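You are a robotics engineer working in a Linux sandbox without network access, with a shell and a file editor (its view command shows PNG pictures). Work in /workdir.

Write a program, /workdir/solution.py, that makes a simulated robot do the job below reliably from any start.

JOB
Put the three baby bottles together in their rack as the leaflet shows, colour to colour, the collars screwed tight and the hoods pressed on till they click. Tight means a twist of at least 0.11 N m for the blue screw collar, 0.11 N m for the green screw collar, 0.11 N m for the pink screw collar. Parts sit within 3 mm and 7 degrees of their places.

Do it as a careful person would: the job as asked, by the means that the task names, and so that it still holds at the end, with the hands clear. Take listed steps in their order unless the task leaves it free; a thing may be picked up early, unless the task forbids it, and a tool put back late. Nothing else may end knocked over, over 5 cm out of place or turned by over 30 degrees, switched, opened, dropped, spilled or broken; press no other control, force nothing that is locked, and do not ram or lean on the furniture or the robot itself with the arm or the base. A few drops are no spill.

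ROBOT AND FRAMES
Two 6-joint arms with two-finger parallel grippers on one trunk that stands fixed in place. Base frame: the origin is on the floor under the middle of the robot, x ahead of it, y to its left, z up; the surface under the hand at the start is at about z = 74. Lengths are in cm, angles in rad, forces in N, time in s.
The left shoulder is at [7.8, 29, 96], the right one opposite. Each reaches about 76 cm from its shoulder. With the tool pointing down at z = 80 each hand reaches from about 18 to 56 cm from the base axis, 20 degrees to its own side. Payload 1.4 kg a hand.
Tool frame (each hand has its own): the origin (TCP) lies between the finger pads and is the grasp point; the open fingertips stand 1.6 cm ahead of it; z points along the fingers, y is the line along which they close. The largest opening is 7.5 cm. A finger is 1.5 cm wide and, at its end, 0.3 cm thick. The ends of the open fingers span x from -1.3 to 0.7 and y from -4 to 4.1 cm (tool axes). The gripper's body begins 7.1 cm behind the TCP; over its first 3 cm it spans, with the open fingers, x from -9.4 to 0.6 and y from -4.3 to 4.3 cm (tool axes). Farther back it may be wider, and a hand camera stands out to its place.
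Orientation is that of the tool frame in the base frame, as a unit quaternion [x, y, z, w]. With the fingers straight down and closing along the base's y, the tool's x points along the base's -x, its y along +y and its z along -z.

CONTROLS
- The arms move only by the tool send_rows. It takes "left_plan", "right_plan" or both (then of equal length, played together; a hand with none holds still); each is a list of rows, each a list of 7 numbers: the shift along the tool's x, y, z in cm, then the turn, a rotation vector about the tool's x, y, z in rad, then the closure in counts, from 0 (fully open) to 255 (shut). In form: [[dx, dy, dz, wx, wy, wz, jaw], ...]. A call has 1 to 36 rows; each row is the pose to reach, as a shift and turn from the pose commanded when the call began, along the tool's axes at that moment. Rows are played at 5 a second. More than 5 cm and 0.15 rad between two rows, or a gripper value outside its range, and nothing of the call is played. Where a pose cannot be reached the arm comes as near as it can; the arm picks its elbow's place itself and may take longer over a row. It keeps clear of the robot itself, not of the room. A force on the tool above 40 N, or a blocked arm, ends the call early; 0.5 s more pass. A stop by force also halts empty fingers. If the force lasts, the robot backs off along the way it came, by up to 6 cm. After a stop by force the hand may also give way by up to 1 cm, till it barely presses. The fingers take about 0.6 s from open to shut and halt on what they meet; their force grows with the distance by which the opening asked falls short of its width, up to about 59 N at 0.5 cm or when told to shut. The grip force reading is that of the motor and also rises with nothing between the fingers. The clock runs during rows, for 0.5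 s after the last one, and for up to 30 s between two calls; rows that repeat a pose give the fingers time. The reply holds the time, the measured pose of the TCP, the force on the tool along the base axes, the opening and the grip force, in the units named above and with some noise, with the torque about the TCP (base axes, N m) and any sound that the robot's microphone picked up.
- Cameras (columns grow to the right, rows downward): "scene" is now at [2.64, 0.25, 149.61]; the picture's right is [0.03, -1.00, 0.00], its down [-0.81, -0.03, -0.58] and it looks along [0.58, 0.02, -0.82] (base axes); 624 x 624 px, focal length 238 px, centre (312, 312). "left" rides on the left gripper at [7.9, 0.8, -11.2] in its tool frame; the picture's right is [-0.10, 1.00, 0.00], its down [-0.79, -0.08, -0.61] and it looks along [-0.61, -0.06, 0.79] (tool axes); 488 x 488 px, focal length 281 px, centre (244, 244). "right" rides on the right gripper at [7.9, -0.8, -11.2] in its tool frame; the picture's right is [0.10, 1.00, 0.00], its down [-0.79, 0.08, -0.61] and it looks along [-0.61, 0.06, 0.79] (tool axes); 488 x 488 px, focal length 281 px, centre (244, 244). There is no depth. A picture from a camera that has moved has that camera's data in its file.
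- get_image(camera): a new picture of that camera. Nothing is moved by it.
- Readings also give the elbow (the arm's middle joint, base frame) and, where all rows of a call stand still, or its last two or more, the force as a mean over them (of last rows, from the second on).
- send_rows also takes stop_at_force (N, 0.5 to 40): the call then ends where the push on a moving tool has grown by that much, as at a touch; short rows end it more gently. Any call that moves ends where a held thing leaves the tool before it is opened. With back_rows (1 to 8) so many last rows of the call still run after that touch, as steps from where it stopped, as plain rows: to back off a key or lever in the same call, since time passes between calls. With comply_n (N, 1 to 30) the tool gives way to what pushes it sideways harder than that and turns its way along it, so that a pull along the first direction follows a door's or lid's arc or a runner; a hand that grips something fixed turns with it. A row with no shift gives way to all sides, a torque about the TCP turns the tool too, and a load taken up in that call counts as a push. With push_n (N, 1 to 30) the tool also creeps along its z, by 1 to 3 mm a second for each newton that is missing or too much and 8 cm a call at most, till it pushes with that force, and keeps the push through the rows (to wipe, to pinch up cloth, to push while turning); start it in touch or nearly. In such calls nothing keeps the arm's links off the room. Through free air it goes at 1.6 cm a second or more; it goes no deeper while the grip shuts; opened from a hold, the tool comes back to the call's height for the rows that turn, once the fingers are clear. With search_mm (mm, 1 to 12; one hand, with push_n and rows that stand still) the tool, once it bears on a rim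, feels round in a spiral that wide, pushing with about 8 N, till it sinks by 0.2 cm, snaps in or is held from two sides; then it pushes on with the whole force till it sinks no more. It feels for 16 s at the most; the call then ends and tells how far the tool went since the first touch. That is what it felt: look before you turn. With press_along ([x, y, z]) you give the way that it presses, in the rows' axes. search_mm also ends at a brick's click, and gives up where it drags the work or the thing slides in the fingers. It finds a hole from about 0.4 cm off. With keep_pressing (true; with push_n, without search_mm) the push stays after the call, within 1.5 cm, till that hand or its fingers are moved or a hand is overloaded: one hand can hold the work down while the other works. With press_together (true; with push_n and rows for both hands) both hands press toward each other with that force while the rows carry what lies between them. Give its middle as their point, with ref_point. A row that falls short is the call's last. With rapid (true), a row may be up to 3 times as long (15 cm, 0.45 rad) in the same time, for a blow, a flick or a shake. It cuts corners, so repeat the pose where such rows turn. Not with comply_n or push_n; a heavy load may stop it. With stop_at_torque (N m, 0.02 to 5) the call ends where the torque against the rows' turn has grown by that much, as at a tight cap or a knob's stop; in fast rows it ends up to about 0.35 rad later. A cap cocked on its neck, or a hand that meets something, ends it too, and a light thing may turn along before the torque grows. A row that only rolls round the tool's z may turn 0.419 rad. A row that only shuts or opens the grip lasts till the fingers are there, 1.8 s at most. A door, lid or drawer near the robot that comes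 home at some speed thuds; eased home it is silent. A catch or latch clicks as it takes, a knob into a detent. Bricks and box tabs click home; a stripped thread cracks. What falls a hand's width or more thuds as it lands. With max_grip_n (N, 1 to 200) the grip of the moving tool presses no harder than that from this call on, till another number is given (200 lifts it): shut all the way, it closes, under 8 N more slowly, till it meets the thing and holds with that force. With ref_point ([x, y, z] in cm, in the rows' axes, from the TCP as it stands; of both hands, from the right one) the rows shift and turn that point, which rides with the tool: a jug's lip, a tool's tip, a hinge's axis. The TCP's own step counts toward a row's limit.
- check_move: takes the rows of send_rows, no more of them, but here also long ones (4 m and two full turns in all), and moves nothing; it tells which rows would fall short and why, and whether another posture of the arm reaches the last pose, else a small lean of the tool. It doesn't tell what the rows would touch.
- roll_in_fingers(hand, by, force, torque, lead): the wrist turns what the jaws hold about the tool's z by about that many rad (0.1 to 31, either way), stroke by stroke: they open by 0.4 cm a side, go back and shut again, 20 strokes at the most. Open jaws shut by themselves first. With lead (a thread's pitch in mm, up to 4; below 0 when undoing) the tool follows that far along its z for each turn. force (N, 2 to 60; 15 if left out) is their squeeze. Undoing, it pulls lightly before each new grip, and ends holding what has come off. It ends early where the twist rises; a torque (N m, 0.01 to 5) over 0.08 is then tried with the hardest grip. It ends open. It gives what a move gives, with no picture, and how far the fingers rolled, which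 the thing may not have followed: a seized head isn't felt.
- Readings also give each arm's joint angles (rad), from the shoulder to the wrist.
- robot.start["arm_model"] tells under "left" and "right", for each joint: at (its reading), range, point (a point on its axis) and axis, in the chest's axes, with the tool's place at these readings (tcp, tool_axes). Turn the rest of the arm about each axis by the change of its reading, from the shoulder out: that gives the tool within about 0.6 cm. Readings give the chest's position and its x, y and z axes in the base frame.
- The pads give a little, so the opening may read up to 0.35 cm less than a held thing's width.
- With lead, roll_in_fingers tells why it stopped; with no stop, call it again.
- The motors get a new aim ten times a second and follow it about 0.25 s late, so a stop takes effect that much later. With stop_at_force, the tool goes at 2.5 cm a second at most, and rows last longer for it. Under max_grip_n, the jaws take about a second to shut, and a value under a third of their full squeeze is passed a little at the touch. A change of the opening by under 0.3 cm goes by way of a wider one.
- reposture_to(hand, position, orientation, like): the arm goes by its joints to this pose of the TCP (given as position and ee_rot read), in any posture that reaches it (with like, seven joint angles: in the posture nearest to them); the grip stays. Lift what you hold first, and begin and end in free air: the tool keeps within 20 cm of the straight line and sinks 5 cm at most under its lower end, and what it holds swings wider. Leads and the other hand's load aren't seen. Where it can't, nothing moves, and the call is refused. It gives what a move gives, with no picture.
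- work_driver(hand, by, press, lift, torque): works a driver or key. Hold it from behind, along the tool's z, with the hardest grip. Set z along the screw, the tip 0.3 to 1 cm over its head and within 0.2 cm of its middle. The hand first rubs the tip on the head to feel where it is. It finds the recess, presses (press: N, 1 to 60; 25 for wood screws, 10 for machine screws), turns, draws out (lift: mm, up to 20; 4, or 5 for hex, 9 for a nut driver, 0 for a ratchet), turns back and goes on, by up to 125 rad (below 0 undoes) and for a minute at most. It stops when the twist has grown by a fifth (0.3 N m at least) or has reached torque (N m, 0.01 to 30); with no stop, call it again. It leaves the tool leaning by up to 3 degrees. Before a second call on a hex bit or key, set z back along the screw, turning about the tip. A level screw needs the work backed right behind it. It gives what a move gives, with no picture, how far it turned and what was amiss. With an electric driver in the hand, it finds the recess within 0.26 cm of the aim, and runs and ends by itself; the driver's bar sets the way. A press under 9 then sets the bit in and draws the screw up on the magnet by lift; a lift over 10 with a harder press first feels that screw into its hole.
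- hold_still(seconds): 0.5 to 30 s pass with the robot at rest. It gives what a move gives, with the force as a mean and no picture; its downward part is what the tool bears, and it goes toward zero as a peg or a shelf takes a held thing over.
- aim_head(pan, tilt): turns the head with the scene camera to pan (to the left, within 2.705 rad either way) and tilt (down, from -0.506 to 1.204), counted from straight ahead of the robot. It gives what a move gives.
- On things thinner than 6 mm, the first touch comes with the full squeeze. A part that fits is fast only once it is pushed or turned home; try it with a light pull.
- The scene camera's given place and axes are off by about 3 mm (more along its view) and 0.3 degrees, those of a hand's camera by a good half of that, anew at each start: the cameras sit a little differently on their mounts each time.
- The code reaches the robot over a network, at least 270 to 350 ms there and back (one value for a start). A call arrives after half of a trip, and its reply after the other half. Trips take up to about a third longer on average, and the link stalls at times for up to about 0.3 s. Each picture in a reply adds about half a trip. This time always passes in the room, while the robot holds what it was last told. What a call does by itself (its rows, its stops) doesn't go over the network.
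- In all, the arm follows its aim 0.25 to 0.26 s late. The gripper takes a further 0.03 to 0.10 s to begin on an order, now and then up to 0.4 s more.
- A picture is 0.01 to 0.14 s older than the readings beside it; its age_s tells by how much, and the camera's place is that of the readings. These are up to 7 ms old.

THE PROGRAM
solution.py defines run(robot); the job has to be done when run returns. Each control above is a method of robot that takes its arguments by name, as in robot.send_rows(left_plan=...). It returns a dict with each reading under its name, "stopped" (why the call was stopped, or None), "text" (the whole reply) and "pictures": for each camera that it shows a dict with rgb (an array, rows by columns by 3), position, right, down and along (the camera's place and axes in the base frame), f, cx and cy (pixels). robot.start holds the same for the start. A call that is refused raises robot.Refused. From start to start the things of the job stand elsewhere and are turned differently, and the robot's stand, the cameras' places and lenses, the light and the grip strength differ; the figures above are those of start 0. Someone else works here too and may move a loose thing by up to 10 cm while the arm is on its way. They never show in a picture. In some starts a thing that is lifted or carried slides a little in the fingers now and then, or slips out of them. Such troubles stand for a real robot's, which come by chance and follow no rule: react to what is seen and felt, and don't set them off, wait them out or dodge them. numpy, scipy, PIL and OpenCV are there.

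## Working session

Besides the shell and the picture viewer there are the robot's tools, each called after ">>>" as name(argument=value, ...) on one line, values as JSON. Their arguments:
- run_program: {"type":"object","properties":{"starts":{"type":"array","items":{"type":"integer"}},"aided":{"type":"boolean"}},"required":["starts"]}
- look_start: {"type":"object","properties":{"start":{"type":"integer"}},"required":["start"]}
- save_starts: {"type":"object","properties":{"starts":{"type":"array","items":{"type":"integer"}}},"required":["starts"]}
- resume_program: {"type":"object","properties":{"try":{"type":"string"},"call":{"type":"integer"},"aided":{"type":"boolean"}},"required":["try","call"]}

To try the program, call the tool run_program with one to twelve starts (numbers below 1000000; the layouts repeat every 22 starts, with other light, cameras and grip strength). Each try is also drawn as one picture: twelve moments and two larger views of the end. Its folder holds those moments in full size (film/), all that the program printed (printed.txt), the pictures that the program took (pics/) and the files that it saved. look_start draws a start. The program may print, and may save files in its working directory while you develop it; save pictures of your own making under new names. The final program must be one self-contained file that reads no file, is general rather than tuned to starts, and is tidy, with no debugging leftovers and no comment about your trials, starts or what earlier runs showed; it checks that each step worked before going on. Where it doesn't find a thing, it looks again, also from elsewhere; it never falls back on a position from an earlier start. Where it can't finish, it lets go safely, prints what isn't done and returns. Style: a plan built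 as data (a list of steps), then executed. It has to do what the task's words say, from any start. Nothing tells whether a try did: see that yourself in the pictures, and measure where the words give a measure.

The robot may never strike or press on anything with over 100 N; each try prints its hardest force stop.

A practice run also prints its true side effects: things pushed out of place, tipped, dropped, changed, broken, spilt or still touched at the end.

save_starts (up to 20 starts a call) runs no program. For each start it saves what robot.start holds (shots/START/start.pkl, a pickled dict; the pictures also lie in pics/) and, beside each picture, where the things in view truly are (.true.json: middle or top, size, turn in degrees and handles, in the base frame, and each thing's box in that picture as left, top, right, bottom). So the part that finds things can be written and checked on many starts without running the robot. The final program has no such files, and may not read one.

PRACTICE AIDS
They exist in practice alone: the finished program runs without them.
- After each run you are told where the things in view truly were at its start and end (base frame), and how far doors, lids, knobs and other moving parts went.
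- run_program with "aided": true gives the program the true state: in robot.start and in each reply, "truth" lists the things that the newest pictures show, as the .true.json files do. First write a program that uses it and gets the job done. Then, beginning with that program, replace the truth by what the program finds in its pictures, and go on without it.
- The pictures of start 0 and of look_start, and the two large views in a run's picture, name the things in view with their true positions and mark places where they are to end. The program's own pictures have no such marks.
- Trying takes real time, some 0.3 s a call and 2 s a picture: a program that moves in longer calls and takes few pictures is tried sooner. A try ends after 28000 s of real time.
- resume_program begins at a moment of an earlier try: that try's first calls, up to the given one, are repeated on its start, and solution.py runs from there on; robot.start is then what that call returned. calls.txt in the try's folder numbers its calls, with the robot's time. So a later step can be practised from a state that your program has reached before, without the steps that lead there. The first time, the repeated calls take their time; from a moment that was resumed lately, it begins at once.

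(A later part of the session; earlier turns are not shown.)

>>> run_program(starts=[0,4,8], aided=true)

```text
start 0: the program ran to its end; ended at 2260 s after 1243 calls; force stops 0; side effects: none; picture: runs/025_start0/film.png
truly, at the start (base frame, cm): blue baby bottle middle [49.1, 46.9, 78.9], turned -101.0 degrees; vent tube middle [47.9, 34.0, 76.1], turned 148.0 degrees; vent insert middle [42.9, 20.4, 75.7], turned 146.0 degrees; bottle teat middle [45.8, -20.5, 77.1], turned -33.0 degrees; green baby bottle middle [76.5, 29.6, 78.9], turned -33.0 degrees; vent tube middle [36.0, 36.6, 76.0], turned 159.0 degrees; vent insert middle [35.5, 19.9, 75.7], turned 39.0 degrees; bottle teat middle [36.2, -40.1, 77.1], turned 78.0 degrees; pink baby bottle middle [37.7, -3.5, 78.9], turned -147.0 degrees; vent tube middle [33.4, 42.5, 75.3], turned 111.0 degrees; vent insert middle [53.8, 26.1, 75.7], turned 56.0 degrees; bottle teat middle [62.0, -7.3, 76.3], turned 125.0 degrees; blue screw collar middle [45.6, -51.4, 75.3], turned 6.0 degrees; blue teat hood middle [45.3, -41.1, 77.2], turned -123.0 degrees; green screw collar middle [46.6, -31.8, 76.1], turned 138.0 degrees; green teat hood middle [62.2, -35.2, 77.2], turned -79.0 degrees
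truly, at the end (base frame, cm): blue baby bottle middle [51.5, 7.2, 79.7], turned 6.0 degrees; green baby bottle middle [51.5, -2.1, 79.7], turned 147.0 degrees; vent tube middle [51.4, -2.1, 81.3], turned -121.0 degrees; pink baby bottle middle [51.3, -11.2, 79.7], turned -16.0 degrees; vent tube middle [51.3, -11.2, 81.3], turned -158.0 degrees; bottle teat middle [51.3, -11.2, 87.1], turned -100.0 degrees; blue screw collar middle [51.5, 7.2, 84.8], turned -92.0 degrees; blue teat hood middle [51.5, 7.2, 87.8], turned -69.0 degrees; green screw collar middle [51.5, -2.1, 84.8], turned -13.0 degrees; green teat hood middle [51.5, -2.1, 87.8], turned -42.0 degrees; pink screw collar middle [51.3, -11.2, 84.8], turned -178.0 degrees; pink teat hood middle [74.5, -55.2, 76.4], turned -82.0 degrees; bottle board middle [46.8, 27.3, 76.4], turned -89.0 degrees
seat bottle (blue): the blue bottle does not go into its seat
seat bottle (green): the green bottle does not go into its seat
seat teat (blue): the teat does not go into its seat
seat collar (green): the green collar does not go into its seat
seat collar (green): the green collar does not go into its seat
seat hood (pink): no grip takes the pink hood to its seat
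seat hood (pink): no grip takes the pink hood to its seat
seat hood (pink): no grip takes the pink hood to its seat
seat hood (pink): no grip takes the pink hood to its seat
seat hood (pink): no grip takes the pink hood to its seat
seat hood (pink): no grip takes the pink hood to its seat
press hood (blue): the blue hood does not click home
press hood (blue): the blue hood does not click home
press hood (green): the green hood does not click home
press hood (green): the left arm was stopped: stopped in row 4 (left hand): the arm was blocked (hand on something outside); the commanded pose is now the measured one
press hood (blue): the left arm was stopped: stopped in row 5 (left hand): the arm was blocked (hand on something outside); the commanded pose is now the measured one
press hood (blue): the blue hood does not click home
press hood (green): the right arm was stopped: stopped in row 4 (right hand): the arm was blocked (hand on something outside); the commanded pose is now the measured one
press hood (green): the right arm was stopped: stopped in row 5 (right hand): the arm was blocked (hand on something outside); the commanded pose is now the measured one
press hood (blue): the blue hood does not click home
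press hood (blue): the blue hood does not click home
press hood (green): the green hood does not click home
press hood (green): the green hood does not click home
not done: seat hood (pink)
not done: press hood (pink)
not done: press hood (blue)
not done: press hood (green)

start 4: the program ran to its end; ended at 2282 s after 1263 calls; force stops 0; side effects: none; picture: runs/025_start4/film.png
truly, at the start (base frame, cm): blue baby bottle middle [37.3, 41.9, 79.7], turned 110.0 degrees; vent tube middle [34.4, 18.0, 75.7], turned -152.0 degrees; vent insert middle [50.2, 54.9, 74.9], turned 37.0 degrees; bottle teat middle [29.3, -11.3, 76.7], turned 102.0 degrees; green baby bottle middle [29.1, 40.4, 79.7], turned -159.0 degrees; vent tube middle [30.1, 25.6, 75.7], turned -100.0 degrees; vent insert middle [38.0, 50.3, 74.9], turned -17.0 degrees; bottle teat middle [54.1, -15.8, 77.1], turned 160.0 degrees; pink baby bottle middle [66.2, 42.9, 78.9], turned -110.0 degrees; vent tube middle [43.4, 28.6, 76.1], turned -46.0 degrees; vent insert middle [28.7, 8.4, 74.9], turned 113.0 degrees; bottle teat middle [56.3, 5.2, 76.3], turned -23.0 degrees; blue screw collar middle [61.9, -47.4, 75.3], turned -83.0 degrees; blue teat hood middle [52.5, -24.4, 77.2], turned -3.0 degrees; green screw collar middle [35.8, -26.3, 76.1], turned 94.0 degrees; green teat hood middle [39.9, -33.6, 77.2], turned 105.0 degrees
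truly, at the end (base frame, cm): blue baby bottle middle [46.5, 12.0, 79.7], turned -172.0 degrees; vent tube middle [46.4, 12.0, 81.3], turned 121.0 degrees; vent insert middle [44.5, 7.3, 75.7], turned 132.0 degrees; green baby bottle middle [46.4, 2.7, 79.7], turned 139.0 degrees; vent tube middle [46.4, 2.8, 81.3], turned 37.0 degrees; bottle teat middle [54.1, -15.2, 77.1], turned 158.0 degrees; pink baby bottle middle [46.3, -6.4, 79.7], turned -171.0 degrees; vent tube middle [46.3, -6.4, 81.3], turned 64.0 degrees; vent insert middle [46.2, -6.5, 85.8], turned 88.0 degrees; bottle teat middle [30.1, -16.3, 77.1], turned 15.0 degrees; blue screw collar middle [46.5, 12.0, 84.8], turned -147.0 degrees; blue teat hood middle [46.5, 12.0, 87.8], turned 40.0 degrees; green screw collar middle [35.8, -26.4, 76.1], turned 94.0 degrees; green teat hood middle [39.9, -33.7, 77.2], turned 105.0 degrees; pink screw collar middle [33.4, -3.4, 75.3], turned -178.0 degrees; pink teat hood middle [47.6, -31.7, 77.2], turned 104.0 degrees
seat bottle (pink): the pink bottle does not go into its seat
seat bottle (pink): the pink bottle does not go into its seat
seat tube (green): the way is out of reach
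seat tube (pink): the tube does not go into its seat
seat tube (pink): the tube does not go into its seat
seat tube (pink): the tube does not go into its seat
seat insert (green): the insert does not go into its seat
seat teat (green): the left arm was stopped: stopped in row 1 (left hand): the held thing left the tool; the commanded pose is now the measured one
seat teat (green): the teat does not go into its seat
seat teat (pink): the fingers missed the teat
seat teat (pink): the fingers missed the teat
seat teat (green): the teat does not go into its seat
seat teat (green): the teat does not go into its seat
seat teat (pink): the fingers missed the teat
seat teat (pink): the fingers missed the teat
seat teat (green): the teat does not go into its seat
seat teat (green): the teat does not go into its seat
seat teat (pink): the fingers missed the teat
seat teat (pink): the fingers missed the teat
seat collar (blue): the blue collar does not go into its seat
press hood (blue): the blue hood does not click home
press hood (blue): the blue hood does not click home
press hood (blue): the left arm was stopped: stopped in row 5 (left hand): the arm was blocked (hand on something outside); the commanded pose is now the measured one
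press hood (blue): the blue hood does not click home
press hood (blue): the blue hood does not click home
press hood (blue): the left arm was stopped: stopped in row 5 (left hand): the arm was blocked (hand on something outside); the commanded pose is now the measured one
not done: seat teat (green)
not done: seat teat (pink)
not done: seat collar (green)
not done: seat collar (pink)
not done: screw collar (green)
not done: screw collar (pink)
not done: seat hood (green)
not done: seat hood (pink)
not done: press hood (green)
not done: press hood (pink)
not done: press hood (blue)

start 8: the program ran to its end; ended at 2812 s after 1551 calls; force stops 0; side effects: none; picture: runs/025_start8/film.png
truly, at the start (base frame, cm): blue baby bottle middle [41.1, 51.2, 79.7], turned 47.0 degrees; vent tube middle [63.3, 38.2, 75.7], turned -26.0 degrees; vent insert middle [35.6, 17.9, 74.9], turned -32.0 degrees; bottle teat middle [39.5, 10.9, 76.3], turned 167.0 degrees; green baby bottle middle [61.8, 21.9, 78.9], turned 100.0 degrees; vent tube middle [30.4, 35.9, 75.3], turned 1.0 degrees; bottle teat middle [42.5, -28.7, 77.1], turned 44.0 degrees; pink baby bottle middle [47.9, 31.8, 79.7], turned -77.0 degrees; vent tube middle [40.1, 31.9, 76.1], turned -81.0 degrees; vent insert middle [42.2, 21.0, 74.9], turned 97.0 degrees; bottle teat middle [51.4, -22.4, 77.1], turned 172.0 degrees; blue screw collar middle [48.6, -49.8, 75.3], turned 0.0 degrees; blue teat hood middle [46.6, -40.6, 76.4], turned -141.0 degrees; green screw collar middle [31.9, -18.2, 75.8], turned 62.0 degrees; green teat hood middle [40.5, -8.8, 76.9], turned -2.0 degrees; pink screw collar middle [41.6, 2.9, 75.3], turned 177.0 degrees
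truly, at the end (base frame, cm): blue baby bottle middle [51.9, 17.0, 79.7], turned 139.0 degrees; green baby bottle middle [52.0, 7.8, 79.7], turned 86.0 degrees; vent tube middle [51.8, -1.4, 81.3], turned -46.0 degrees; pink baby bottle middle [51.9, -1.3, 79.7], turned 123.0 degrees; blue screw collar middle [51.9, 17.0, 84.8], turned -157.0 degrees; blue teat hood middle [51.9, 17.0, 87.8], turned -79.0 degrees; green screw collar middle [52.0, 7.8, 84.8], turned -170.0 degrees; green teat hood middle [52.0, 7.8, 87.8], turned 46.0 degrees; pink screw collar middle [51.9, -1.3, 84.8], turned -10.0 degrees; pink teat hood middle [51.9, -1.3, 87.8], turned 32.0 degrees
 (blue): the insert does not go into its seat
seat insert (blue): the insert does not go into its seat
seat collar (blue): the blue collar does not go into its seat
seat collar (pink): the pink collar does not go into its seat
seat collar (pink): the pink collar does not go into its seat
seat collar (pink): the pink collar does not go into its seat
seat collar (pink): the pink collar does not go into its seat
press hood (blue): the left arm was stopped: stopped in row 4 (left hand): the arm was blocked (hand on something outside); the commanded pose is now the measured one
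press hood (blue): the blue hood does not click home
press hood (green): the left arm was stopped: stopped in row 5 (left hand): the arm was blocked (hand on something outside); the commanded pose is now the measured one
press hood (green): the left arm was stopped: stopped in row 5 (left hand): the arm was blocked (hand on something outside); the commanded pose is now the measured one
press hood (pink): the right arm was stopped: stopped in row 5 (right hand): the arm was blocked (hand on something outside); the commanded pose is now the measured one
press hood (pink): the right arm was stopped: stopped in row 5 (right hand): the arm was blocked (hand on something outside); the commanded pose is now the measured one
press hood (blue): the blue hood does not click home
press hood (blue): the blue hood does not click home
press hood (green): the green hood does not click home
press hood (green): the green hood does not click home
press hood (pink): the right arm was stopped: stopped in row 5 (right hand): the arm was blocked (hand on something outside); the commanded pose is now the measured one
press hood (pink): the right arm was stopped: stopped in row 5 (right hand): the arm was blocked (hand on something outside); the commanded pose is now the measured one
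press hood (blue): the blue hood does not click home
press hood (blue): the blue hood does not click home
press hood (green): the green hood does not click home
press hood (green): the green hood does not click home
press hood (pink): the right arm was stopped: stopped in row 4 (right hand): the arm was blocked (hand on something outside); the commanded pose is now the measured one
press hood (pink): the right arm was stopped: stopped in row 4 (right hand): the arm was blocked (hand on something outside); the commanded pose is now the measured one
not done: press hood (blue)
not done: press hood (green)
not done: press hood (pink)
```

```bash
cd /workdir && for d in runs/025_*; do echo $d; grep -E 'TROUBLE|END|!!|FOUND' $d/log.txt | cut -c1-400 | head -20; tail -n 3 $d/log.txt | cut -c1-250; done
```

```text
runs/025_start0
FOUND blue collar[ 45 -52]t0 green collar[ 46 -32]t0 pink collar[ 39 -12]t0 blue hood[ 45 -41]t0 green hood[ 62 -35]t3 pink hood[ 74 -56]t0 insert[35 20]t0 insert[42 20]t0 insert[53 26]t2 blue bottle[49 47]t0 green bottle[77 30]t4 pink bottle[37 -4]t4 teat[62 -8]t0 teat[ 45 -21]t0 teat[ 36 -40]t0 tube[48 34]t79 tube[33 43]t79 tube[36 37]t87 MISSING {}
TROUBLE seat bottle blue the blue bottle does not go into its seat
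TROUBLE seat bottle green the green bottle does not go into its seat
TROUBLE seat teat blue the teat does not go into its seat
TROUBLE seat collar green the green collar does not go into its seat
TROUBLE seat collar green the green collar does not go into its seat
TROUBLE seat hood pink no grip takes the pink hood to its seat
TROUBLE seat hood pink no grip takes the pink hood to its seat
TROUBLE seat hood pink no grip takes the pink hood to its seat
TROUBLE seat hood pink no grip takes the pink hood to its seat
TROUBLE seat hood pink no grip takes the pink hood to its seat
TROUBLE seat hood pink no grip takes the pink hood to its seat
  #1070 t=1970.2 !!  heard: snap
TROUBLE press hood blue the blue hood does not click home
TROUBLE press hood blue the blue hood does not click home
  #1094 t=2009.5 !!  heard: snap
TROUBLE press hood green the green hood does not click home
  #1117 t=2046.3 !! stopped in row 4 (left hand): the arm was blocked (hand on something outside); the commanded pose is now the measured one stops so far: 1 stopped in row 4 (left hand): the arm was blocked (hand on something outside); the commanded pose is now the measured one
TROUBLE press hood green the left arm was stopped: stopped in row 4 (left hand): the arm was blocked (hand on something outside); the commanded pose is now the measured one
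  #1118 t=2047.3 !!  stops so far: 1
  #1243 t=2260.2 !!  stops so far: 4
  #1243 t=2260.2 l 13r at [ 26.78  31.64 113.79] miss [-0.07 -0.11  0.3 ] dq [-23 -13  -1  -7 -24  -9] F [ 1.5 -0.2  3.3] T [ 0.05 -0.09 -0.12] w 1.09
END t=2260.2 cpu=193
runs/025_start4
FOUND blue collar[ 62 -48]t0 green collar[ 36 -27]t0 pink collar[34 -4]t0 blue hood[ 53 -25]t0 green hood[ 40 -34]t0 pink hood[ 48 -32]t0 insert[29  8]t0 insert[51 55]t0 insert[38 50]t1 blue bottle[38 42]t0 green bottle[29 40]t0 pink bottle[67 43]t0 teat[57  5]t0 teat[ 55 -16]t0 teat[ 30 -12]t2 tube[44 28]t79 tube[30 25]t85 tube[35 18]t73 MISSING {}
TROUBLE seat bottle pink the pink bottle does not go into its seat
TROUBLE seat bottle pink the pink bottle does not go into its seat
TROUBLE seat tube green the way is out of reach
TROUBLE seat tube pink the tube does not go into its seat
TROUBLE seat tube pink the tube does not go into its seat
TROUBLE seat tube pink the tube does not go into its seat
TROUBLE seat insert green the insert does not go into its seat
  #676 t=1234.0 !! stopped in row 1 (left hand): the held thing left the tool; the commanded pose is now the measured one stopped in row 1 (left hand): the held thing left the tool; the commanded pose is now the measured one
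TROUBLE seat teat green the left arm was stopped: stopped in row 1 (left hand): the held thing left the tool; the commanded pose is now the measured one
TROUBLE seat teat green the teat does not go into its seat
TROUBLE seat teat pink the fingers missed the teat
TROUBLE seat teat pink the fingers missed the teat
TROUBLE seat teat green the teat does not go into its seat
TROUBLE seat teat green the teat does not go into its seat
TROUBLE seat teat pink the fingers missed the teat
TROUBLE seat teat pink the fingers missed the teat
TROUBLE seat teat green the teat does not go into its seat
  #987 t=1757.5 !!  heard: thud
TROUBLE seat teat green the teat does not go into its seat
  #1263 t=2281.9 !!  stops so far: 2
  #1263 t=2281.9 l 10r at [ 26.76  31.55 114.16] miss [-0.36  0.    0.06] dq [-2 -8 -1 10 -4  2] F [-0.1 -3.7  3.5] T [ 0.01 -0.14  0.09] w 1.09
END t=2281.9 cpu=210
runs/025_start8
FOUND blue collar[ 48 -50]t0 green collar[ 32 -18]t13 pink collar[42  3]t0 blue hood[ 46 -40]t0 green hood[40 -9]t9 pink hood[ 64 -33]t5 insert[35 18]t1 insert[42 21]t0 insert[66 48]t0 blue bottle[41 51]t0 green bottle[62 22]t0 pink bottle[48 32]t3 teat[39 11]t0 teat[ 51 -22]t0 teat[ 42 -29]t0 tube[40 32]t79 tube[63 38]t73 tube[30 36]t79 MISSING {}
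TROUBLE seat bottle green the green bottle does not go into its seat
TROUBLE seat bottle green the green bottle does not go into its seat
TROUBLE seat bottle green the green bottle does not go into its seat
TROUBLE seat insert blue the insert does not go into its seat
TROUBLE seat insert blue the insert does not go into its seat
TROUBLE seat insert blue the insert does not go into its seat
TROUBLE seat collar blue the blue collar does not go into its seat
TROUBLE seat collar pink the pink collar does not go into its seat
TROUBLE seat collar pink the pink collar does not go into its seat
TROUBLE seat collar pink the pink collar does not go into its seat
TROUBLE seat collar pink the pink collar does not go into its seat
  #1272 t=2318.4 !!  heard: snap
  #1305 t=2381.0 !!  heard: snap
  #1313 t=2394.0 !! stopped in row 4 (left hand): the arm was blocked (hand on something outside); the commanded pose is now the measured one stops so far: 1 stopped in row 4 (left hand): the arm was blocked (hand on something outside); the commanded pose is now the measured one
TROUBLE press hood blue the left arm was stopped: stopped in row 4 (left hand): the arm was blocked (hand on something outside); the commanded pose is now the measured one
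  #1314 t=2395.1 !!  stops so far: 1
  #1315 t=2396.5 !!  stops so far: 1
  #1316 t=2398.8 !!  stops so far: 1
  #1317 t=2400.1 !!  stops so far: 1
  #1551 t=2811.4 !!  stops so far: 9
  #1551 t=2811.4 r 13r at [ 26.69 -32.12 115.53] miss [-0.17 -0.03  0.58] dq [  4 -23   2 -14   7  -3] F [1.1 2.9 2.9] T [-0.02 -0.12 -0.08] w 1.21
END t=2811.4 cpu=242
```

```bash
cd /workdir && ls && wc -l src/* devhook.py && ls runs | tail -8 && ls runs/025_start0 | head -30
```

```text
S.py
S_v1.py
__pycache__
ba.py
build.py
crop.py
data
dev.py
devhook.py
klib.py
mont.py
pics
replay.py
runs
shapes.json
shots
solution.py
src
src_v1
start0
tmp
truthall.py
vis.py
   167 src/10_geometry.py
   198 src/20_shapes.py
   191 src/30_view.py
   118 src/40_fit.py
   164 src/45_find.py
   198 src/50_arm.py
   209 src/60_world.py
   243 src/70_planner.py
   358 src/80_job.py
    47 src/90_run.py
   107 devhook.py
  2000 total
023_start18
023_start19
023_start20
023_start21
024_start0
025_start0
025_start4
025_start8
calls.pkl
calls.txt
film
film.png
log.txt
pics
printed.txt
snap
solution.py
step0000.pkl
step0025.pkl
step0080.pkl
step0088.pkl
step0112.pkl
step0155.pkl
step0163.pkl
step0187.pkl
step0211.pkl
step0237.pkl
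step0259.pkl
step0313.pkl
step0339.pkl
step0391.pkl
step0415.pkl
step0462.pkl
step0470.pkl
step0496.pkl
step0517.pkl
step0539.pkl
step0566.pkl
```

```bash
cd /workdir && cat src/10_geometry.py src/20_shapes.py src/30_view.py
```

```text
from collections import Counter, namedtuple

import cv2
import numpy as np
from scipy.optimize import linear_sum_assignment
from scipy.spatial import cKDTree
from scipy.spatial.transform import Rotation

cv2.setNumThreads(1)

# ---------------------------------------------------------------------------
# Poses are 4 x 4 matrices (cm); every helper takes whole stacks of them.
# ---------------------------------------------------------------------------

TABLE = 74.0
UP = np.array([0.0, 0.0, 1.0])
rad = np.radians


class Trouble(Exception):
    """A step did not go as it should."""


def norm(v):
    return np.sqrt((np.asarray(v) ** 2).sum(-1))


def unit(v):
    return v / (norm(v)[..., None] + 1e-12)


def rot(axis, angle):
    angle = np.asarray(angle, float)
    i, j = (axis + 1) % 3, (axis + 2) % 3
    T = np.zeros(angle.shape + (4, 4))
    T[..., axis, axis] = T[..., 3, 3] = 1
    T[..., i, i] = T[..., j, j] = np.cos(angle)
    T[..., j, i] = np.sin(angle)
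    T[..., i, j] = -T[..., j, i]
    return T


def shift(x, y=None, z=None):
    p = np.asarray(x, float) if y is None else np.stack(np.broadcast_arrays(x, y, z), -1)
    T = np.zeros(p.shape[:-1] + (4, 4)) + np.eye(4)
    T[..., :3, 3] = p
    return T


def pos(T):
    return T[..., :3, 3]


def axes(T):
    return T[..., :3, :3]


def inv(T):
    out = T.copy()
    out[..., :3, :3] = np.swapaxes(axes(T), -1, -2)
    out[..., :3, 3] = -(axes(out) @ pos(T)[..., None])[..., 0]
    return out


def apply(T, points):
    return points @ np.swapaxes(axes(T), -1, -2) + pos(T)[..., None, :]


def turn_matrix(w):
    return Rotation.from_rotvec(np.reshape(w, (-1, 3))).as_matrix().reshape(np.shape(w) + (3,))


def turn_vector(R):
    return Rotation.from_matrix(R.reshape(-1, 3, 3)).as_rotvec().reshape(R.shape[:-1])


def displaced(T, d):
    """T shifted by d[:3] and turned about its own origin by d[3:], in its parent's axes."""
    out = shift(pos(T) + d[..., :3])
    out[..., :3, :3] = turn_matrix(d[..., 3:]) @ axes(T)
    return out


def difference(A, B):
    """The displacement that takes A to B."""
    return np.concatenate([pos(B) - pos(A), turn_vector(axes(B) @ np.swapaxes(axes(A), -1, -2))], -1)


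def along(point, axis):
    """A pose at point whose z lies along axis."""
    return shift(point) @ rot(2, np.arctan2(axis[..., 1], axis[..., 0])) @ rot(1, np.arccos(np.clip(axis[..., 2], -1, 1)))


def angle_between(a, b):
    return np.arccos(np.clip((unit(a) * unit(b)).sum(-1), -1, 1))


def grid(*ranges):
    return np.stack(np.meshgrid(*ranges, indexing="ij"), -1).reshape(-1, len(ranges)).astype(float)


def along_line(corners, step):
    """Points and tangents, about step apart, on a polyline."""
    corners = np.asarray(corners, float)
    points, tangents = [], []
    for a, b in zip(corners[:-1], corners[1:]):
        n = max(1, int(norm(b - a) / step + 0.5))
        points.append(a + (b - a) * ((np.arange(n) + 0.5) / n)[:, None])
        tangents.append(np.tile(unit(b - a), (n, 1)))
    return np.vstack(points), np.vstack(tangents)


# ---------------------------------------------------------------------------
# Kinematics of one arm: swivel, three pitch joints, wrist yaw and wrist roll.
# ---------------------------------------------------------------------------

UPPER_ARM, FOREARM, FOREARM_BEND, WRIST_LINK = 26.4, np.hypot(6, 24.5), np.arctan2(6, 24.5), 7.4
WRIST_TO_TCP = np.array([4.4, 0.0, 16.63])
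JOINT_LOW = np.array([-2.5, -1.53, 0.035, -1.536, -1.536, -2.059])
JOINT_HIGH = np.array([2.5, 2.05, 3.05, 1.536, 1.536, 2.059])


def skeleton(base, q):
    """Shoulder, elbow, end of the forearm and wrist."""
    pitch = np.cumsum(q[..., 1:4], -1) - [0, FOREARM_BEND, 0]
    links = np.array([UPPER_ARM, FOREARM, WRIST_LINK])
    zero = np.zeros(pitch.shape[:-1] + (1,))
    r = 2 + np.concatenate([zero, np.cumsum(links * np.sin(pitch), -1)], -1)
    z = np.concatenate([zero, np.cumsum(links * np.cos(pitch), -1)], -1)
    return base + np.stack([r * np.cos(q[..., :1]), r * np.sin(q[..., :1]), z], -1)


def forward(base, q):
    turn = rot(2, q[..., 0]) @ rot(1, q[..., 1:4].sum(-1)) @ rot(0, q[..., 4]) @ rot(2, q[..., 5])
    return shift(skeleton(base, q)[..., 3, :]) @ turn @ shift(WRIST_TO_TCP)


def slack(q):
    """How far (rad) the joints stay from a limit or a straight elbow."""
    return np.minimum(np.minimum(q - JOINT_LOW, JOINT_HIGH - q).min(-1), 0.4 * (q[..., 2] - FOREARM_BEND))


def backward(base, T):
    """Joint angles for T and their slack, which is negative out of reach."""
    wrist = pos(T) - axes(T) @ WRIST_TO_TCP - base
    swivel = np.arctan2(wrist[..., 1], wrist[..., 0])
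    M = rot(2, -swivel) @ T
    pitch = np.arctan2(M[..., 0, 2], M[..., 2, 2]) % (2 * np.pi)
    r = norm(wrist[..., :2]) - 2 - WRIST_LINK * np.sin(pitch)
    z = wrist[..., 2] - WRIST_LINK * np.cos(pitch)
    c = (r * r + z * z - UPPER_ARM ** 2 - FOREARM ** 2) / (2 * UPPER_ARM * FOREARM)
    bend = np.arccos(np.clip(c, -1, 1))
    shoulder = np.arctan2(r, z) - np.arctan2(FOREARM * np.sin(bend), UPPER_ARM + FOREARM * np.cos(bend))
    elbow = bend + FOREARM_BEND
    q = np.stack([swivel, shoulder, elbow, pitch - shoulder - elbow,
                  -np.arcsin(np.clip(M[..., 1, 2], -1, 1)), np.arctan2(M[..., 1, 0], M[..., 1, 1])], -1)
    return q, np.where(c < 1, slack(q), 1 - c)


def jacobian(base, q):
    """How the tool shifts and turns with each joint."""
    T, swivel = forward(base, q), rot(2, q[..., 0])
    pitched = swivel @ rot(1, q[..., 1:4].sum(-1))
    spins = np.stack([swivel[..., :3, 2]] + [swivel[..., :3, 1]] * 3 + [pitched[..., :3, 0], T[..., :3, 2]], -2)
    points = skeleton(base, q)[..., [0, 0, 1, 2, 3, 3], :]
    points[..., 0, :] = base
    return np.swapaxes(np.concatenate([np.cross(spins, pos(T)[..., None, :] - points), spins], -1), -1, -2)
# ---------------------------------------------------------------------------
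# Shapes: their visible edges, what they hide and how far a point is from them.
# Tangents run so that the shape lies on the same side of every outer edge.
# ---------------------------------------------------------------------------

CREASE, BODY, BAND = range(3)


class Lathe:
    """A body of revolution about z; its section runs out along the bottom, up and in again."""

    CELL, PAD = 0.05, 7.0

    def __init__(self, section, band=None, ball=None):
        self.section = np.array(section + section[:1], float)
        self.band, self.ball = band, ball
        self.radius, self.height = self.section.max(0)
        self.middle = np.array([0, 0, self.height / 2])
        self.reach = np.hypot(self.radius, self.height / 2)
        self.runs = np.diff(self.section, axis=0)
        self.normals = unit(self.runs[:, ::-1] * [1, -1])
        core = self.section[:-1] - 0.012 * (self.normals + np.roll(self.normals, 1, 0)) * (self.section[:-1, :1] > 0)
        self.core = np.vstack([core, core[:1]])
        size = ((np.array([self.height + 2 * self.PAD, self.radius + self.PAD])) / self.CELL).astype(int)
        solid = cv2.fillPoly(np.zeros(size, "u1"), [np.round((self.section + [0, self.PAD]) / self.CELL).astype("i4")], 1)
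        self.field = self.CELL * (cv2.distanceTransform(1 - solid, cv2.DIST_L2, 5) - cv2.distanceTransform(solid, cv2.DIST_L2, 5))
        self.girths = self.CELL * (solid * np.arange(size[1])).max(1)
        self.rims = self.circles(self.section[cv2.convexHull(self.section.astype("f4"), returnPoints=False)[:, 0]], 0.7)
        self.skin = self.circles(np.vstack([along_line(self.section, 1.1)[0], self.section]), 1.1)
        self.skin = self.skin[np.unique(np.round(self.skin / 1.1), axis=0, return_index=True)[1]]

    @staticmethod
    def circles(rings, step):
        turns = [np.linspace(0, 2 * np.pi, max(4, int(2 * np.pi * r / step)), endpoint=False) for r, _ in rings]
        return np.vstack([np.stack([r * np.cos(a), r * np.sin(a), z + 0 * a], 1) for (r, z), a in zip(rings, turns) if r > 0])

    def distance(self, points):
        r = np.hypot(points[..., 0], points[..., 1]) / self.CELL + 0.5
        z = (points[..., 2] + self.PAD) / self.CELL + 0.5
        rows, columns = self.field.shape
        return self.field[np.clip(z, 0, rows - 1).astype(int), np.clip(r, 0, columns - 1).astype(int)]

    def breadth(self, points):
        """How far the body extends along y, to either side, at points of its xz plane."""
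        girth = self.girths[np.clip((points[..., 2] + self.PAD) / self.CELL + 0.5, 0, len(self.girths) - 1).astype(int)]
        return np.sqrt(np.maximum(girth ** 2 - points[..., 0] ** 2, 0))

    def hides(self, points, eye):
        """Whether the body lies between each point and the eye."""
        D, far = unit(eye - points), norm(eye - points)[:, None]
        (r0, z0), (dr, dz) = self.core[:-1].T, np.diff(self.core, axis=0).T
        dz = np.where(abs(dz) < 1e-4, 1e-4, dz)
        e, f = r0 + dr / dz * (points[:, 2:] - z0), dr / dz * D[:, 2:]
        a = (D[:, :2] ** 2).sum(1)[:, None] - f * f + 1e-12
        b = (points[:, :2] * D[:, :2]).sum(1)[:, None] - e * f
        square = b * b - a * ((points[:, :2] ** 2).sum(1)[:, None] - e * e)
        t = (np.array([-1, 1])[:, None, None] * np.sqrt(np.maximum(square, 0)) - b) / a
        part = (points[:, 2:] + t * D[:, 2:] - z0) / dz
        return ((square > 0) & (part >= 0) & (part <= 1) & (t > 0.06) & (t < far)).any((0, 2))

    def edges(self, eye, step):
        """Points, tangents and sorts of the outline, the creases and the band's borders as the eye sees them."""
        off, bearing = np.hypot(*eye[:2]) + 1e-9, np.arctan2(eye[1], eye[0])
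        rows = []

        def circle(r, z, normals, sharp, outward, sort):
            count = max(6, int(2 * np.pi * r / step))
            a = (np.arange(count) + 0.5) * 2 * np.pi / count
            front, back = (n[0] * (off * np.cos(a) - r) + n[1] * (eye[2] - z) > 0 for n in normals)
            block = np.tile([r, z, 0, 0, 0, 1.0, *outward, 0], (count, 1))
            block[:, 2], block[:, 8] = a, np.where(front != back, BODY, sort)
            rows.append(block[(front != back) | (front & sharp)])

        for i, (start, run, n) in enumerate(zip(self.section, self.runs, self.normals)):
            cosine = (start[0] - n[1] * (eye[2] - start[1]) / n[0]) / off if abs(n[0]) > 1e-6 and start[0] + run[0] / 2 > 0 else 2
            if abs(cosine) < 1:
                points, tangents = along_line([start, start + run], step)
                banded = (self.band[0] < points[:, 1]) & (points[:, 1] < self.band[1]) if self.band else np.zeros(len(points))
                for sign in (1, -1):
                    rows.append(np.c_[points, np.full(len(points), sign * np.arccos(cosine)), tangents,
                                      np.tile([0, *n], (len(points), 1)), BODY + banded])
            if start[0] > 0:
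                circle(*start, (self.normals[i - 1], n), self.normals[i - 1] @ n < 0.64, unit(self.normals[i - 1] + n), CREASE)
        for z, way in zip(self.band or (), (-1, 1)):
            circle(self.radius + 0.01, z, [(1, 0), (1, 0)], True, (0, way), BAND)
        r, z, a, dr, dz, round_, nr, nz, sorts = np.vstack(rows).T
        c, s = np.cos(a + bearing), np.sin(a + bearing)
        points, tangents = np.stack([r * c, r * s, z], 1), np.stack([dr * c - round_ * s, dr * s + round_ * c, dz], 1)
        across = unit(np.cross(tangents, points - eye))
        way = np.where((across * np.stack([nr * c, nr * s, nz], 1)).sum(1) < 0, -1, 1)[:, None]
        sorts[(sorts == BODY) & self.hides(points + 0.2 * way * across + 0.3 * unit(eye - points), 2 * points - eye)] = CREASE
        shown = ~self.hides(points, eye)
        return points[shown], (tangents * way)[shown], sorts[shown].astype(int)


class Slab:
    """A box that stands on z = 0 with its middle over the origin."""

    def __init__(self, *size):
        self.half = np.array(size, float) / 2
        self.height = size[2]
        self.middle, self.reach = self.half * UP, norm(self.half)

    def distance(self, points):
        out = abs(points - self.middle) - self.half
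        return norm(np.maximum(out, 0)) + np.minimum(out.max(-1), 0)

    def edges(self, eye, step):
        corners = self.half[:2] * np.array([[1, 1], [1, -1], [-1, -1], [-1, 1], [1, 1]])
        lines = []
        for a, b in zip(corners[:-1], corners[1:]):
            z = 0 if (a + b) @ (eye[:2] - a) > 0 else self.height
            lines.append(along_line([[*a, z], [*b, z]], 2 * step))
        points, tangents = map(np.vstack, zip(*lines))
        return points, tangents, np.full(len(points), BODY)


# A ball is the height and radius of the plainest blob of a part.
SHAPES = {
    "bottle": Lathe([(0, 0), (2.53, 0), (2.55, 7.35), (2.1, 8.25), (2.1, 9.8), (1.8, 9.8), (1.8, 8.2), (2.3, 7.2), (2.3, 0.25), (0, 0.25)],
                    band=(2.6, 5.2), ball=(3.9, 2.5)),
    "tube": Lathe([(0, 0), (0.41, 0), (0.41, 5.33), (1.67, 6.77), (1.67, 7.78), (2.01, 7.78), (2.01, 7.97), (1.24, 7.97), (1.24, 8.92),
                   (0.96, 8.92), (0.96, 7.9), (0, 7.9)], ball=(7.3, 1.8)),
    "insert": Lathe([(0, 0), (0.84, 0), (0.93, 0.85), (1.11, 0.85), (1.11, 1.7), (0, 1.7)], ball=(0.9, 1.15)),
    "teat": Lathe([(0, 0), (2.04, 0), (2.04, 0.28), (1.57, 0.28), (1.57, 2.2), (0.97, 2.86), (0.56, 3.42), (0.56, 4.3), (0.47, 4.6), (0, 4.72)],
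                  ball=(1.2, 2.0)),
    "collar": Lathe([(2.2, 0), (2.52, 0), (2.53, 1.85), (2.14, 1.85), (2.14, 2.55), (1.58, 2.55), (1.58, 1.7), (2.2, 1.7)], ball=(1.2, 2.55)),
    "hood": Lathe([(0, 0), (2.46, 0), (2.48, 1.4), (2.41, 3.12), (2.16, 4.15), (1.56, 4.74), (0, 4.8)], ball=(2.2, 2.8)),
}
RING = Lathe([(2.65, 0.8), (3.08, 0.8), (3.08, 2.8), (2.82, 2.8), (2.65, 2.5)])
POST = Lathe([(0, 0.8), (1.0, 0.8), (1.0, 4.8), (0.55, 4.8), (0.55, 2.0), (0, 2.0)])
PLATE, BOARD, LEAFLET = Slab(9.5, 28, 0.8), Slab(30, 24.5, 0.8), Slab(30, 42, 0.5)

# Tints on the red-green and yellow-blue axes, counted from the grey of the table; (0, 0) stands for none.
TINTS = {"blue": (-0.58, -0.66), "green": (-0.68, 0.26), "pink": (0.76, 0.04), "insert": (0.63, 1.05), "teat": (0.22, 0.44),
         "tube": (-0.06, -0.1), "bottle": (-0.05, -0.1), "board": (0.33, 0.59), None: (0, 0)}
COLOURS = ("blue", "green", "pink")


class Piece:
    """A shape at an offset, with a tint for each sort of its edges."""

    def __init__(self, shape, offset=(0, 0, 0), body=None, band=None, depth=1.0):
        self.shape, self.offset = shape, shift(offset)
        self.tints = depth * np.array([TINTS[None], TINTS[body], TINTS[band]])


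class Thing:
    """A rigid thing; its pose is in the tool's frame while it is held."""

    def __init__(self, kind, pose, colour=None, pieces=None):
        self.kind, self.colour, self.local = kind, colour, pose
        self.pieces = pieces or [Piece(SHAPES[kind], body=kind if kind in TINTS else colour, band=colour, depth=0.45 if kind == "hood" else 1)]
        self.shape = self.pieces[0].shape
        self.holder = None
        self.seated = False

    def __str__(self):
        return f"{self.colour} {self.kind}" if self.colour else self.kind

    def pose(self):
        return self.holder.tool() @ self.local if self.holder else self.local

    def point(self, height):
        return pos(self.pose() @ shift(0, 0, height))

    def middle(self):
        return self.point(self.shape.height / 2)

    def nudge(self, d):
        self.local = displaced(self.local, d)

    def scatter(self, spread):
        """The covariance of the pose under shifts and turns of this spread, about the TCP if held, else about the middle."""
        link = np.eye(6)
        link[:3, 3:] = np.cross(np.eye(3), pos(self.local) - (0 if self.holder else self.middle())).T
        return link @ np.diag(np.square(spread)) @ link.T

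    def distance(self, points):
        return np.min([piece.shape.distance(apply(inv(self.pose() @ piece.offset), points)) for piece in self.pieces], 0)


# The gripper in its tool frame: the outline of a finger (y counts from its pad) and spheres (x, y, z, radius).
FINGER_OUTLINE = np.array([[0.53, 1.36, -2.3], [0.62, 0.57, -0.4], [0.51, 0.39, 1.6], [0.77, 0, 1.6], [-0.67, -0.05, 1.48], [-3.39, 0.32, -0.86]])
FINGER_HULL = np.vstack([FINGER_OUTLINE, [[0.7, 3.3, -5.6], [0.7, 0, -5.6], [-5.3, 0, -3.5], [-9.5, 0, -5.4], [-9.5, 3.0, -5.6]]])
FINGER_POINTS = np.vstack([[[0.7, 0, 1.6], [0.7, 0.38, 1.6], [0, 0.2, 1.6], [-0.8, 0, 1.6], [-0.8, 0.38, 1.6]]] + [along_line(line, step)[0] for line, step in (
    ([[0.7, 0, 1.6], [0.7, 0, -5.5]], 1.0), ([[0.7, 0.38, 1.6], [0.7, 0.6, -0.4], [0.7, 1.4, -2.3], [0.7, 3.0, -5.5]], 0.9),
    ([[-0.8, 0, 1.6], [-5.5, 0, -3.5], [-9.5, 0, -5.4]], 1.2), ([[-0.8, 0.38, 1.6], [-3.0, 0.7, -0.8], [-5.5, 1.7, -3.5], [-9.0, 2.8, -5.4]], 1.2),
    ([[-0.4, 0.5, 0.6], [-2.0, 1.6, -2.5], [-4.0, 3.0, -5.5]], 1.4))])
HAND_SPHERES = np.vstack([
    np.c_[grid(np.linspace(-9, 0, 5), np.linspace(-3.6, 3.6, 5), [-6.4]), np.full(25, 1.1)],
    np.c_[grid([-8, -4.4, -0.8], [-2.8, 2.8], [-7.8]), np.full(6, 2.0)],
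    [[-4.4, 0, z, 3.6] for z in (-10.5, -13.5, -16.5, -19)],
    [[x, 0, -12.2, 1.4] for x in (0, 2, 4, 6)]])


def finger_points(points, width):
    return np.vstack([(points + [0, width / 2, 0]) * [1, side, 1] for side in (1, -1)])
# ---------------------------------------------------------------------------
# Pictures, and one Gaussian estimate of all poses that they correct.
# ---------------------------------------------------------------------------

BLURS = (5, 2.5, 1.3, 0.7)


def likeness(distance, tint):
    return 1 / (1 + (distance / (0.06 + 0.3 * norm(tint))) ** 2)


class Estimate:
    """The joint covariance of everything that can be nudged."""

    def __init__(self):
        self.blocks, self.cov = {}, np.zeros((0, 0))

    def reset(self, item, cov, tied_to=None):
        """Forget what was known of item; tied_to is (other item, matrix) if its error follows another's."""
        cov = np.diag(np.square(cov)) if np.ndim(cov) == 1 else cov
        if item not in self.blocks:
            self.blocks[item] = slice(len(self.cov), len(self.cov) + len(cov))
            self.cov = np.pad(self.cov, (0, len(cov)))
        block = self.blocks[item]
        self.cov[block] = self.cov[:, block] = 0
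        if tied_to:
            other, link = self.blocks[tied_to[0]], tied_to[1]
            self.cov[block] = link @ self.cov[other]
            self.cov[:, block] = self.cov[:, other] @ link.T
        self.cov[block, block] += cov + 1e-10 * np.eye(len(cov))

    def loosen(self, item, cov, keep=1.0):
        block = self.blocks[item]
        self.cov[block] *= np.reshape(keep, (-1, 1))
        self.cov[:, block] *= keep
        self.cov[block, block] += np.diag(np.square(cov)) if np.ndim(cov) == 1 else cov

    def of(self, item):
        return self.cov[self.blocks[item], self.blocks[item]]

    def nudge(self, d):
        for item, block in self.blocks.items():
            item.nudge(d[block])


class Mount:
    """How a camera sits off its given place, in its own axes, and the tint that it gives to grey."""

    def __init__(self):
        self.offset, self.grey = np.eye(4), None

    def nudge(self, d):
        self.offset = displaced(self.offset, d)


class View:
    """One picture. With an arm it is that hand's, and follows the estimate of the hand's pose."""

    def __init__(self, picture, mount, arm=None):
        self.mount, self.arm, self.held = mount, arm, arm and arm.held
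        u, _, vt = np.linalg.svd(np.array([picture["right"], picture["down"], picture["along"]]).T)
        self.given = shift(picture["position"])
        self.given[:3, :3] = u @ vt
        if arm:
            self.q, self.width = arm.q.copy(), arm.width
            self.given = inv(forward(arm.base, arm.q)) @ self.given
        self.f, self.centre, self.size = picture["f"], np.array([picture["cx"], picture["cy"]]) - 0.5, len(picture["rgb"])
        r, g, b = np.moveaxis(np.log(cv2.GaussianBlur(picture["rgb"].astype("f4"), (0, 0), 0.6) + 12), -1, 0)
        self.tones = np.dstack([(r + g + b) / 3, 1.5 * (r - g), 1.2 * ((r + g) / 2 - b)])
        self.blurs = {}
        self.locate()
        self.cover = np.zeros((self.size, self.size), "u1")
        if arm:
            self.mask_gripper()
        self.balance()

    def balance(self):
        """Take the camera's colour cast, as seen on the table, out of the tones."""
        if self.mount.grey is None:
            points = grid(np.arange(25, 75, 0.7), np.arange(-55, 55, 0.7), [TABLE])
            tints, grey = self.sample(self.tones, self.project(points[self.shows(points)]))[:, 1:], np.array([0.06, 0.13])
            for reach in (0.3, 0.15, 0.08, 0.05):
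                grey = np.median(tints[norm(tints - grey) < max(reach, np.percentile(norm(tints - grey), 5))], 0)
            self.mount.grey = grey
        self.tones[..., 1:] -= self.mount.grey

    def locate(self):
        self.tool = self.arm.tool(self.q) if self.arm else np.eye(4)
        self.pose = self.tool @ self.given @ self.mount.offset
        self.eye = pos(self.pose)

    def mask_gripper(self):
        """Mark the fingers with 1 and the gripper's body with 2."""
        body = grid([-9.7, 0.7], [-4.6, 4.6], [-5.4, -9.5])
        for value, hull in [(1, half) for half in np.split(finger_points(FINGER_HULL, self.width), 2)] + [(2, body)]:
            hull = cv2.convexHull(np.round(self.project(apply(self.tool, hull))).astype("i4"))
            cv2.fillConvexPoly(self.cover, hull, value)
            cv2.polylines(self.cover, [hull], True, value, 9)
        self.cover[int(0.82 * self.size):, int(0.15 * self.size):int(0.85 * self.size)] = 2

    def project(self, points, pose=None):
        local = apply(inv(self.pose if pose is None else pose), points)
        return self.centre + self.f * local[..., :2] / np.maximum(local[..., 2:], 0.5)

    def scale(self, points):
        """Pixels to the centimetre at these points."""
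        return self.f / norm(points - self.eye)

    def blur_for(self, point, length):
        return BLURS[abs(np.log(np.array(BLURS) / (length * self.scale(point)))).argmin()]

    def sample(self, image, pixels):
        flat = pixels.reshape(-1, pixels.shape[-2], 2).astype("f4")
        return cv2.remap(image, flat, None, cv2.INTER_LINEAR, borderMode=cv2.BORDER_REPLICATE).reshape(pixels.shape[:-1] + image.shape[2:])

    def shows(self, points):
        """Whether points fall in the picture and clear of the gripper."""
        pixels = self.project(points)
        inside = ((pixels > 3) & (pixels < self.size - 4)).all(-1) & ((points - self.eye) @ self.pose[:3, 2] > 2)
        column, row = np.moveaxis(np.clip(pixels + 0.5, 0, self.size - 1).astype(int), -1, 0)
        cover = self.cover[row, column]
        if self.arm:
            between = abs((points - pos(self.tool)) @ self.tool[:3, 1]) < self.width / 2 + 0.3 * (self.held is not None)
            cover = np.where((cover == 1) & between, 0, cover)
        return inside & (cover == 0)

    def normals(self, points, tangents):
        pixels = self.project(points)
        return pixels, unit(self.project(points + 0.01 * tangents) - pixels)[..., ::-1] * [1, -1]

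    def find_edges(self, pixels, normals, tints, reach):
        """Distance along each normal to the likeliest edge in the picture, and that edge's strength."""
        steps = np.arange(-reach - 2.5, reach + 2.6, 0.5)
        line, side = pixels[:, None] + normals[:, None] * steps[:, None], normals[:, None, ::-1] * [-1, 1]
        tones = sum(self.sample(self.tones, line + k * side) for k in (-1, 0, 1)) / 3
        unlike = norm(tones[..., 1:] - tints[:, None])
        sense = np.tanh((unlike[:, 8:] - unlike[:, :-8]) / 0.06) * tints.any(1)[:, None]
        slope, steps = norm(tones[:, 4:-2] - tones[:, 2:-4]), steps[3:-3]
        peak = (slope[:, 1:-1] >= slope[:, :-2]) & (slope[:, 1:-1] > slope[:, 2:])
        score = peak * np.sqrt(np.minimum(slope[:, 1:-1], 0.2)) * np.exp(-0.5 * (steps[1:-1] / (0.8 * reach)) ** 2) * (1 + 0.5 * sense)
        best, each = score.argmax(1) + 1, np.arange(len(score))
        before, top, after = (slope[each, best + k] for k in (-1, 0, 1))
        return steps[best] + 0.25 * np.clip((before - after) / (before - 2 * top + after - 1e-9), -1, 1), top * (score.max(1) > 0)

    def blurred(self, blur):
        """The direction of the edges round each pixel, as a doubled angle, and the tint there."""
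        if blur not in self.blurs:
            dx, dy = (cv2.Sobel(self.tones, -1, k, 1 - k) / 8 for k in (1, 0))
            xx, xy, yy = (dx * dx).sum(2), (dx * dy).sum(2), (dy * dy).sum(2)
            field = np.dstack([xx - yy, 2 * xy]) / (xx + yy + 0.03 ** 2)[..., None]
            self.blurs[blur] = cv2.GaussianBlur(field, (0, 0), blur), cv2.GaussianBlur(self.tones[..., 1:], (0, 0), 0.5 * blur)
        return self.blurs[blur]

    def agreement(self, pixels, normals, tints, blur):
        """How well edges lie on the picture's edges, with their own tint on the inner side."""
        field, tint = self.blurred(blur)
        found = self.sample(field, pixels)
        nx, ny = normals[..., 0], normals[..., 1]
        aligned = (nx * nx - ny * ny) * found[..., 0] + 2 * nx * ny * found[..., 1]
        outside, inside = (norm(self.sample(tint, pixels + way * (0.5 + blur) * normals) - tints.astype("f4")) for way in (1, -1))
        tinted = np.tanh((outside - inside) / 0.06) * likeness(inside, tints)
        return np.where(tints.any(-1), 0.6 * (aligned + tinted), aligned) * ((pixels > 0) & (pixels < self.size)).all(-1)

    def hidden(self, points, things):
        hidden = np.zeros(len(points), bool)
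        for thing in things:
            for piece in thing.pieces:
                if isinstance(piece.shape, Lathe):
                    back = inv(thing.pose() @ piece.offset)
                    local, eye = apply(back, points), apply(back, self.eye[None])[0]
                    sight = unit(eye - local)
                    near = norm(piece.shape.middle - local) ** 2 - ((piece.shape.middle - local) * sight).sum(1) ** 2 < piece.shape.reach ** 2
                    if near.any():
                        hidden[near] |= piece.shape.hides(local[near], eye)
        return hidden

    def outline(self, thing, others=(), spacing=4.0):
        """Points and tangents, in the thing's own frame, and tints of the edges that this picture should show."""
        pose, found = thing.pose(), [np.zeros((0, 8))]
        for piece in thing.pieces:
            shape, eye = piece.shape, apply(inv(pose @ piece.offset), self.eye[None])[0]
            far = norm(eye - shape.middle)
            if far < shape.reach or angle_between((shape.middle - eye) @ axes(pose).T, self.pose[:3, 2]) < 0.9 + shape.reach / far:
                points, tangents, sorts = shape.edges(eye, spacing * far / self.f)
                found.append(np.c_[points + pos(piece.offset), tangents, piece.tints[sorts]])
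        found = np.vstack(found)
        found = found[self.shows(apply(pose, found[:, :3]))]
        found = found[~self.hidden(apply(pose, found[:, :3]), [other for other in others if other is not thing or len(thing.pieces) > 1])]
        cells = np.round(self.project(apply(pose, found[:, :3])) / (0.6 * spacing)) @ [1, 1000]
        found = found[np.sort(np.unique(cells, return_index=True)[1])]
        return found[:, :3], found[:, 3:6], found[:, 6:]
```

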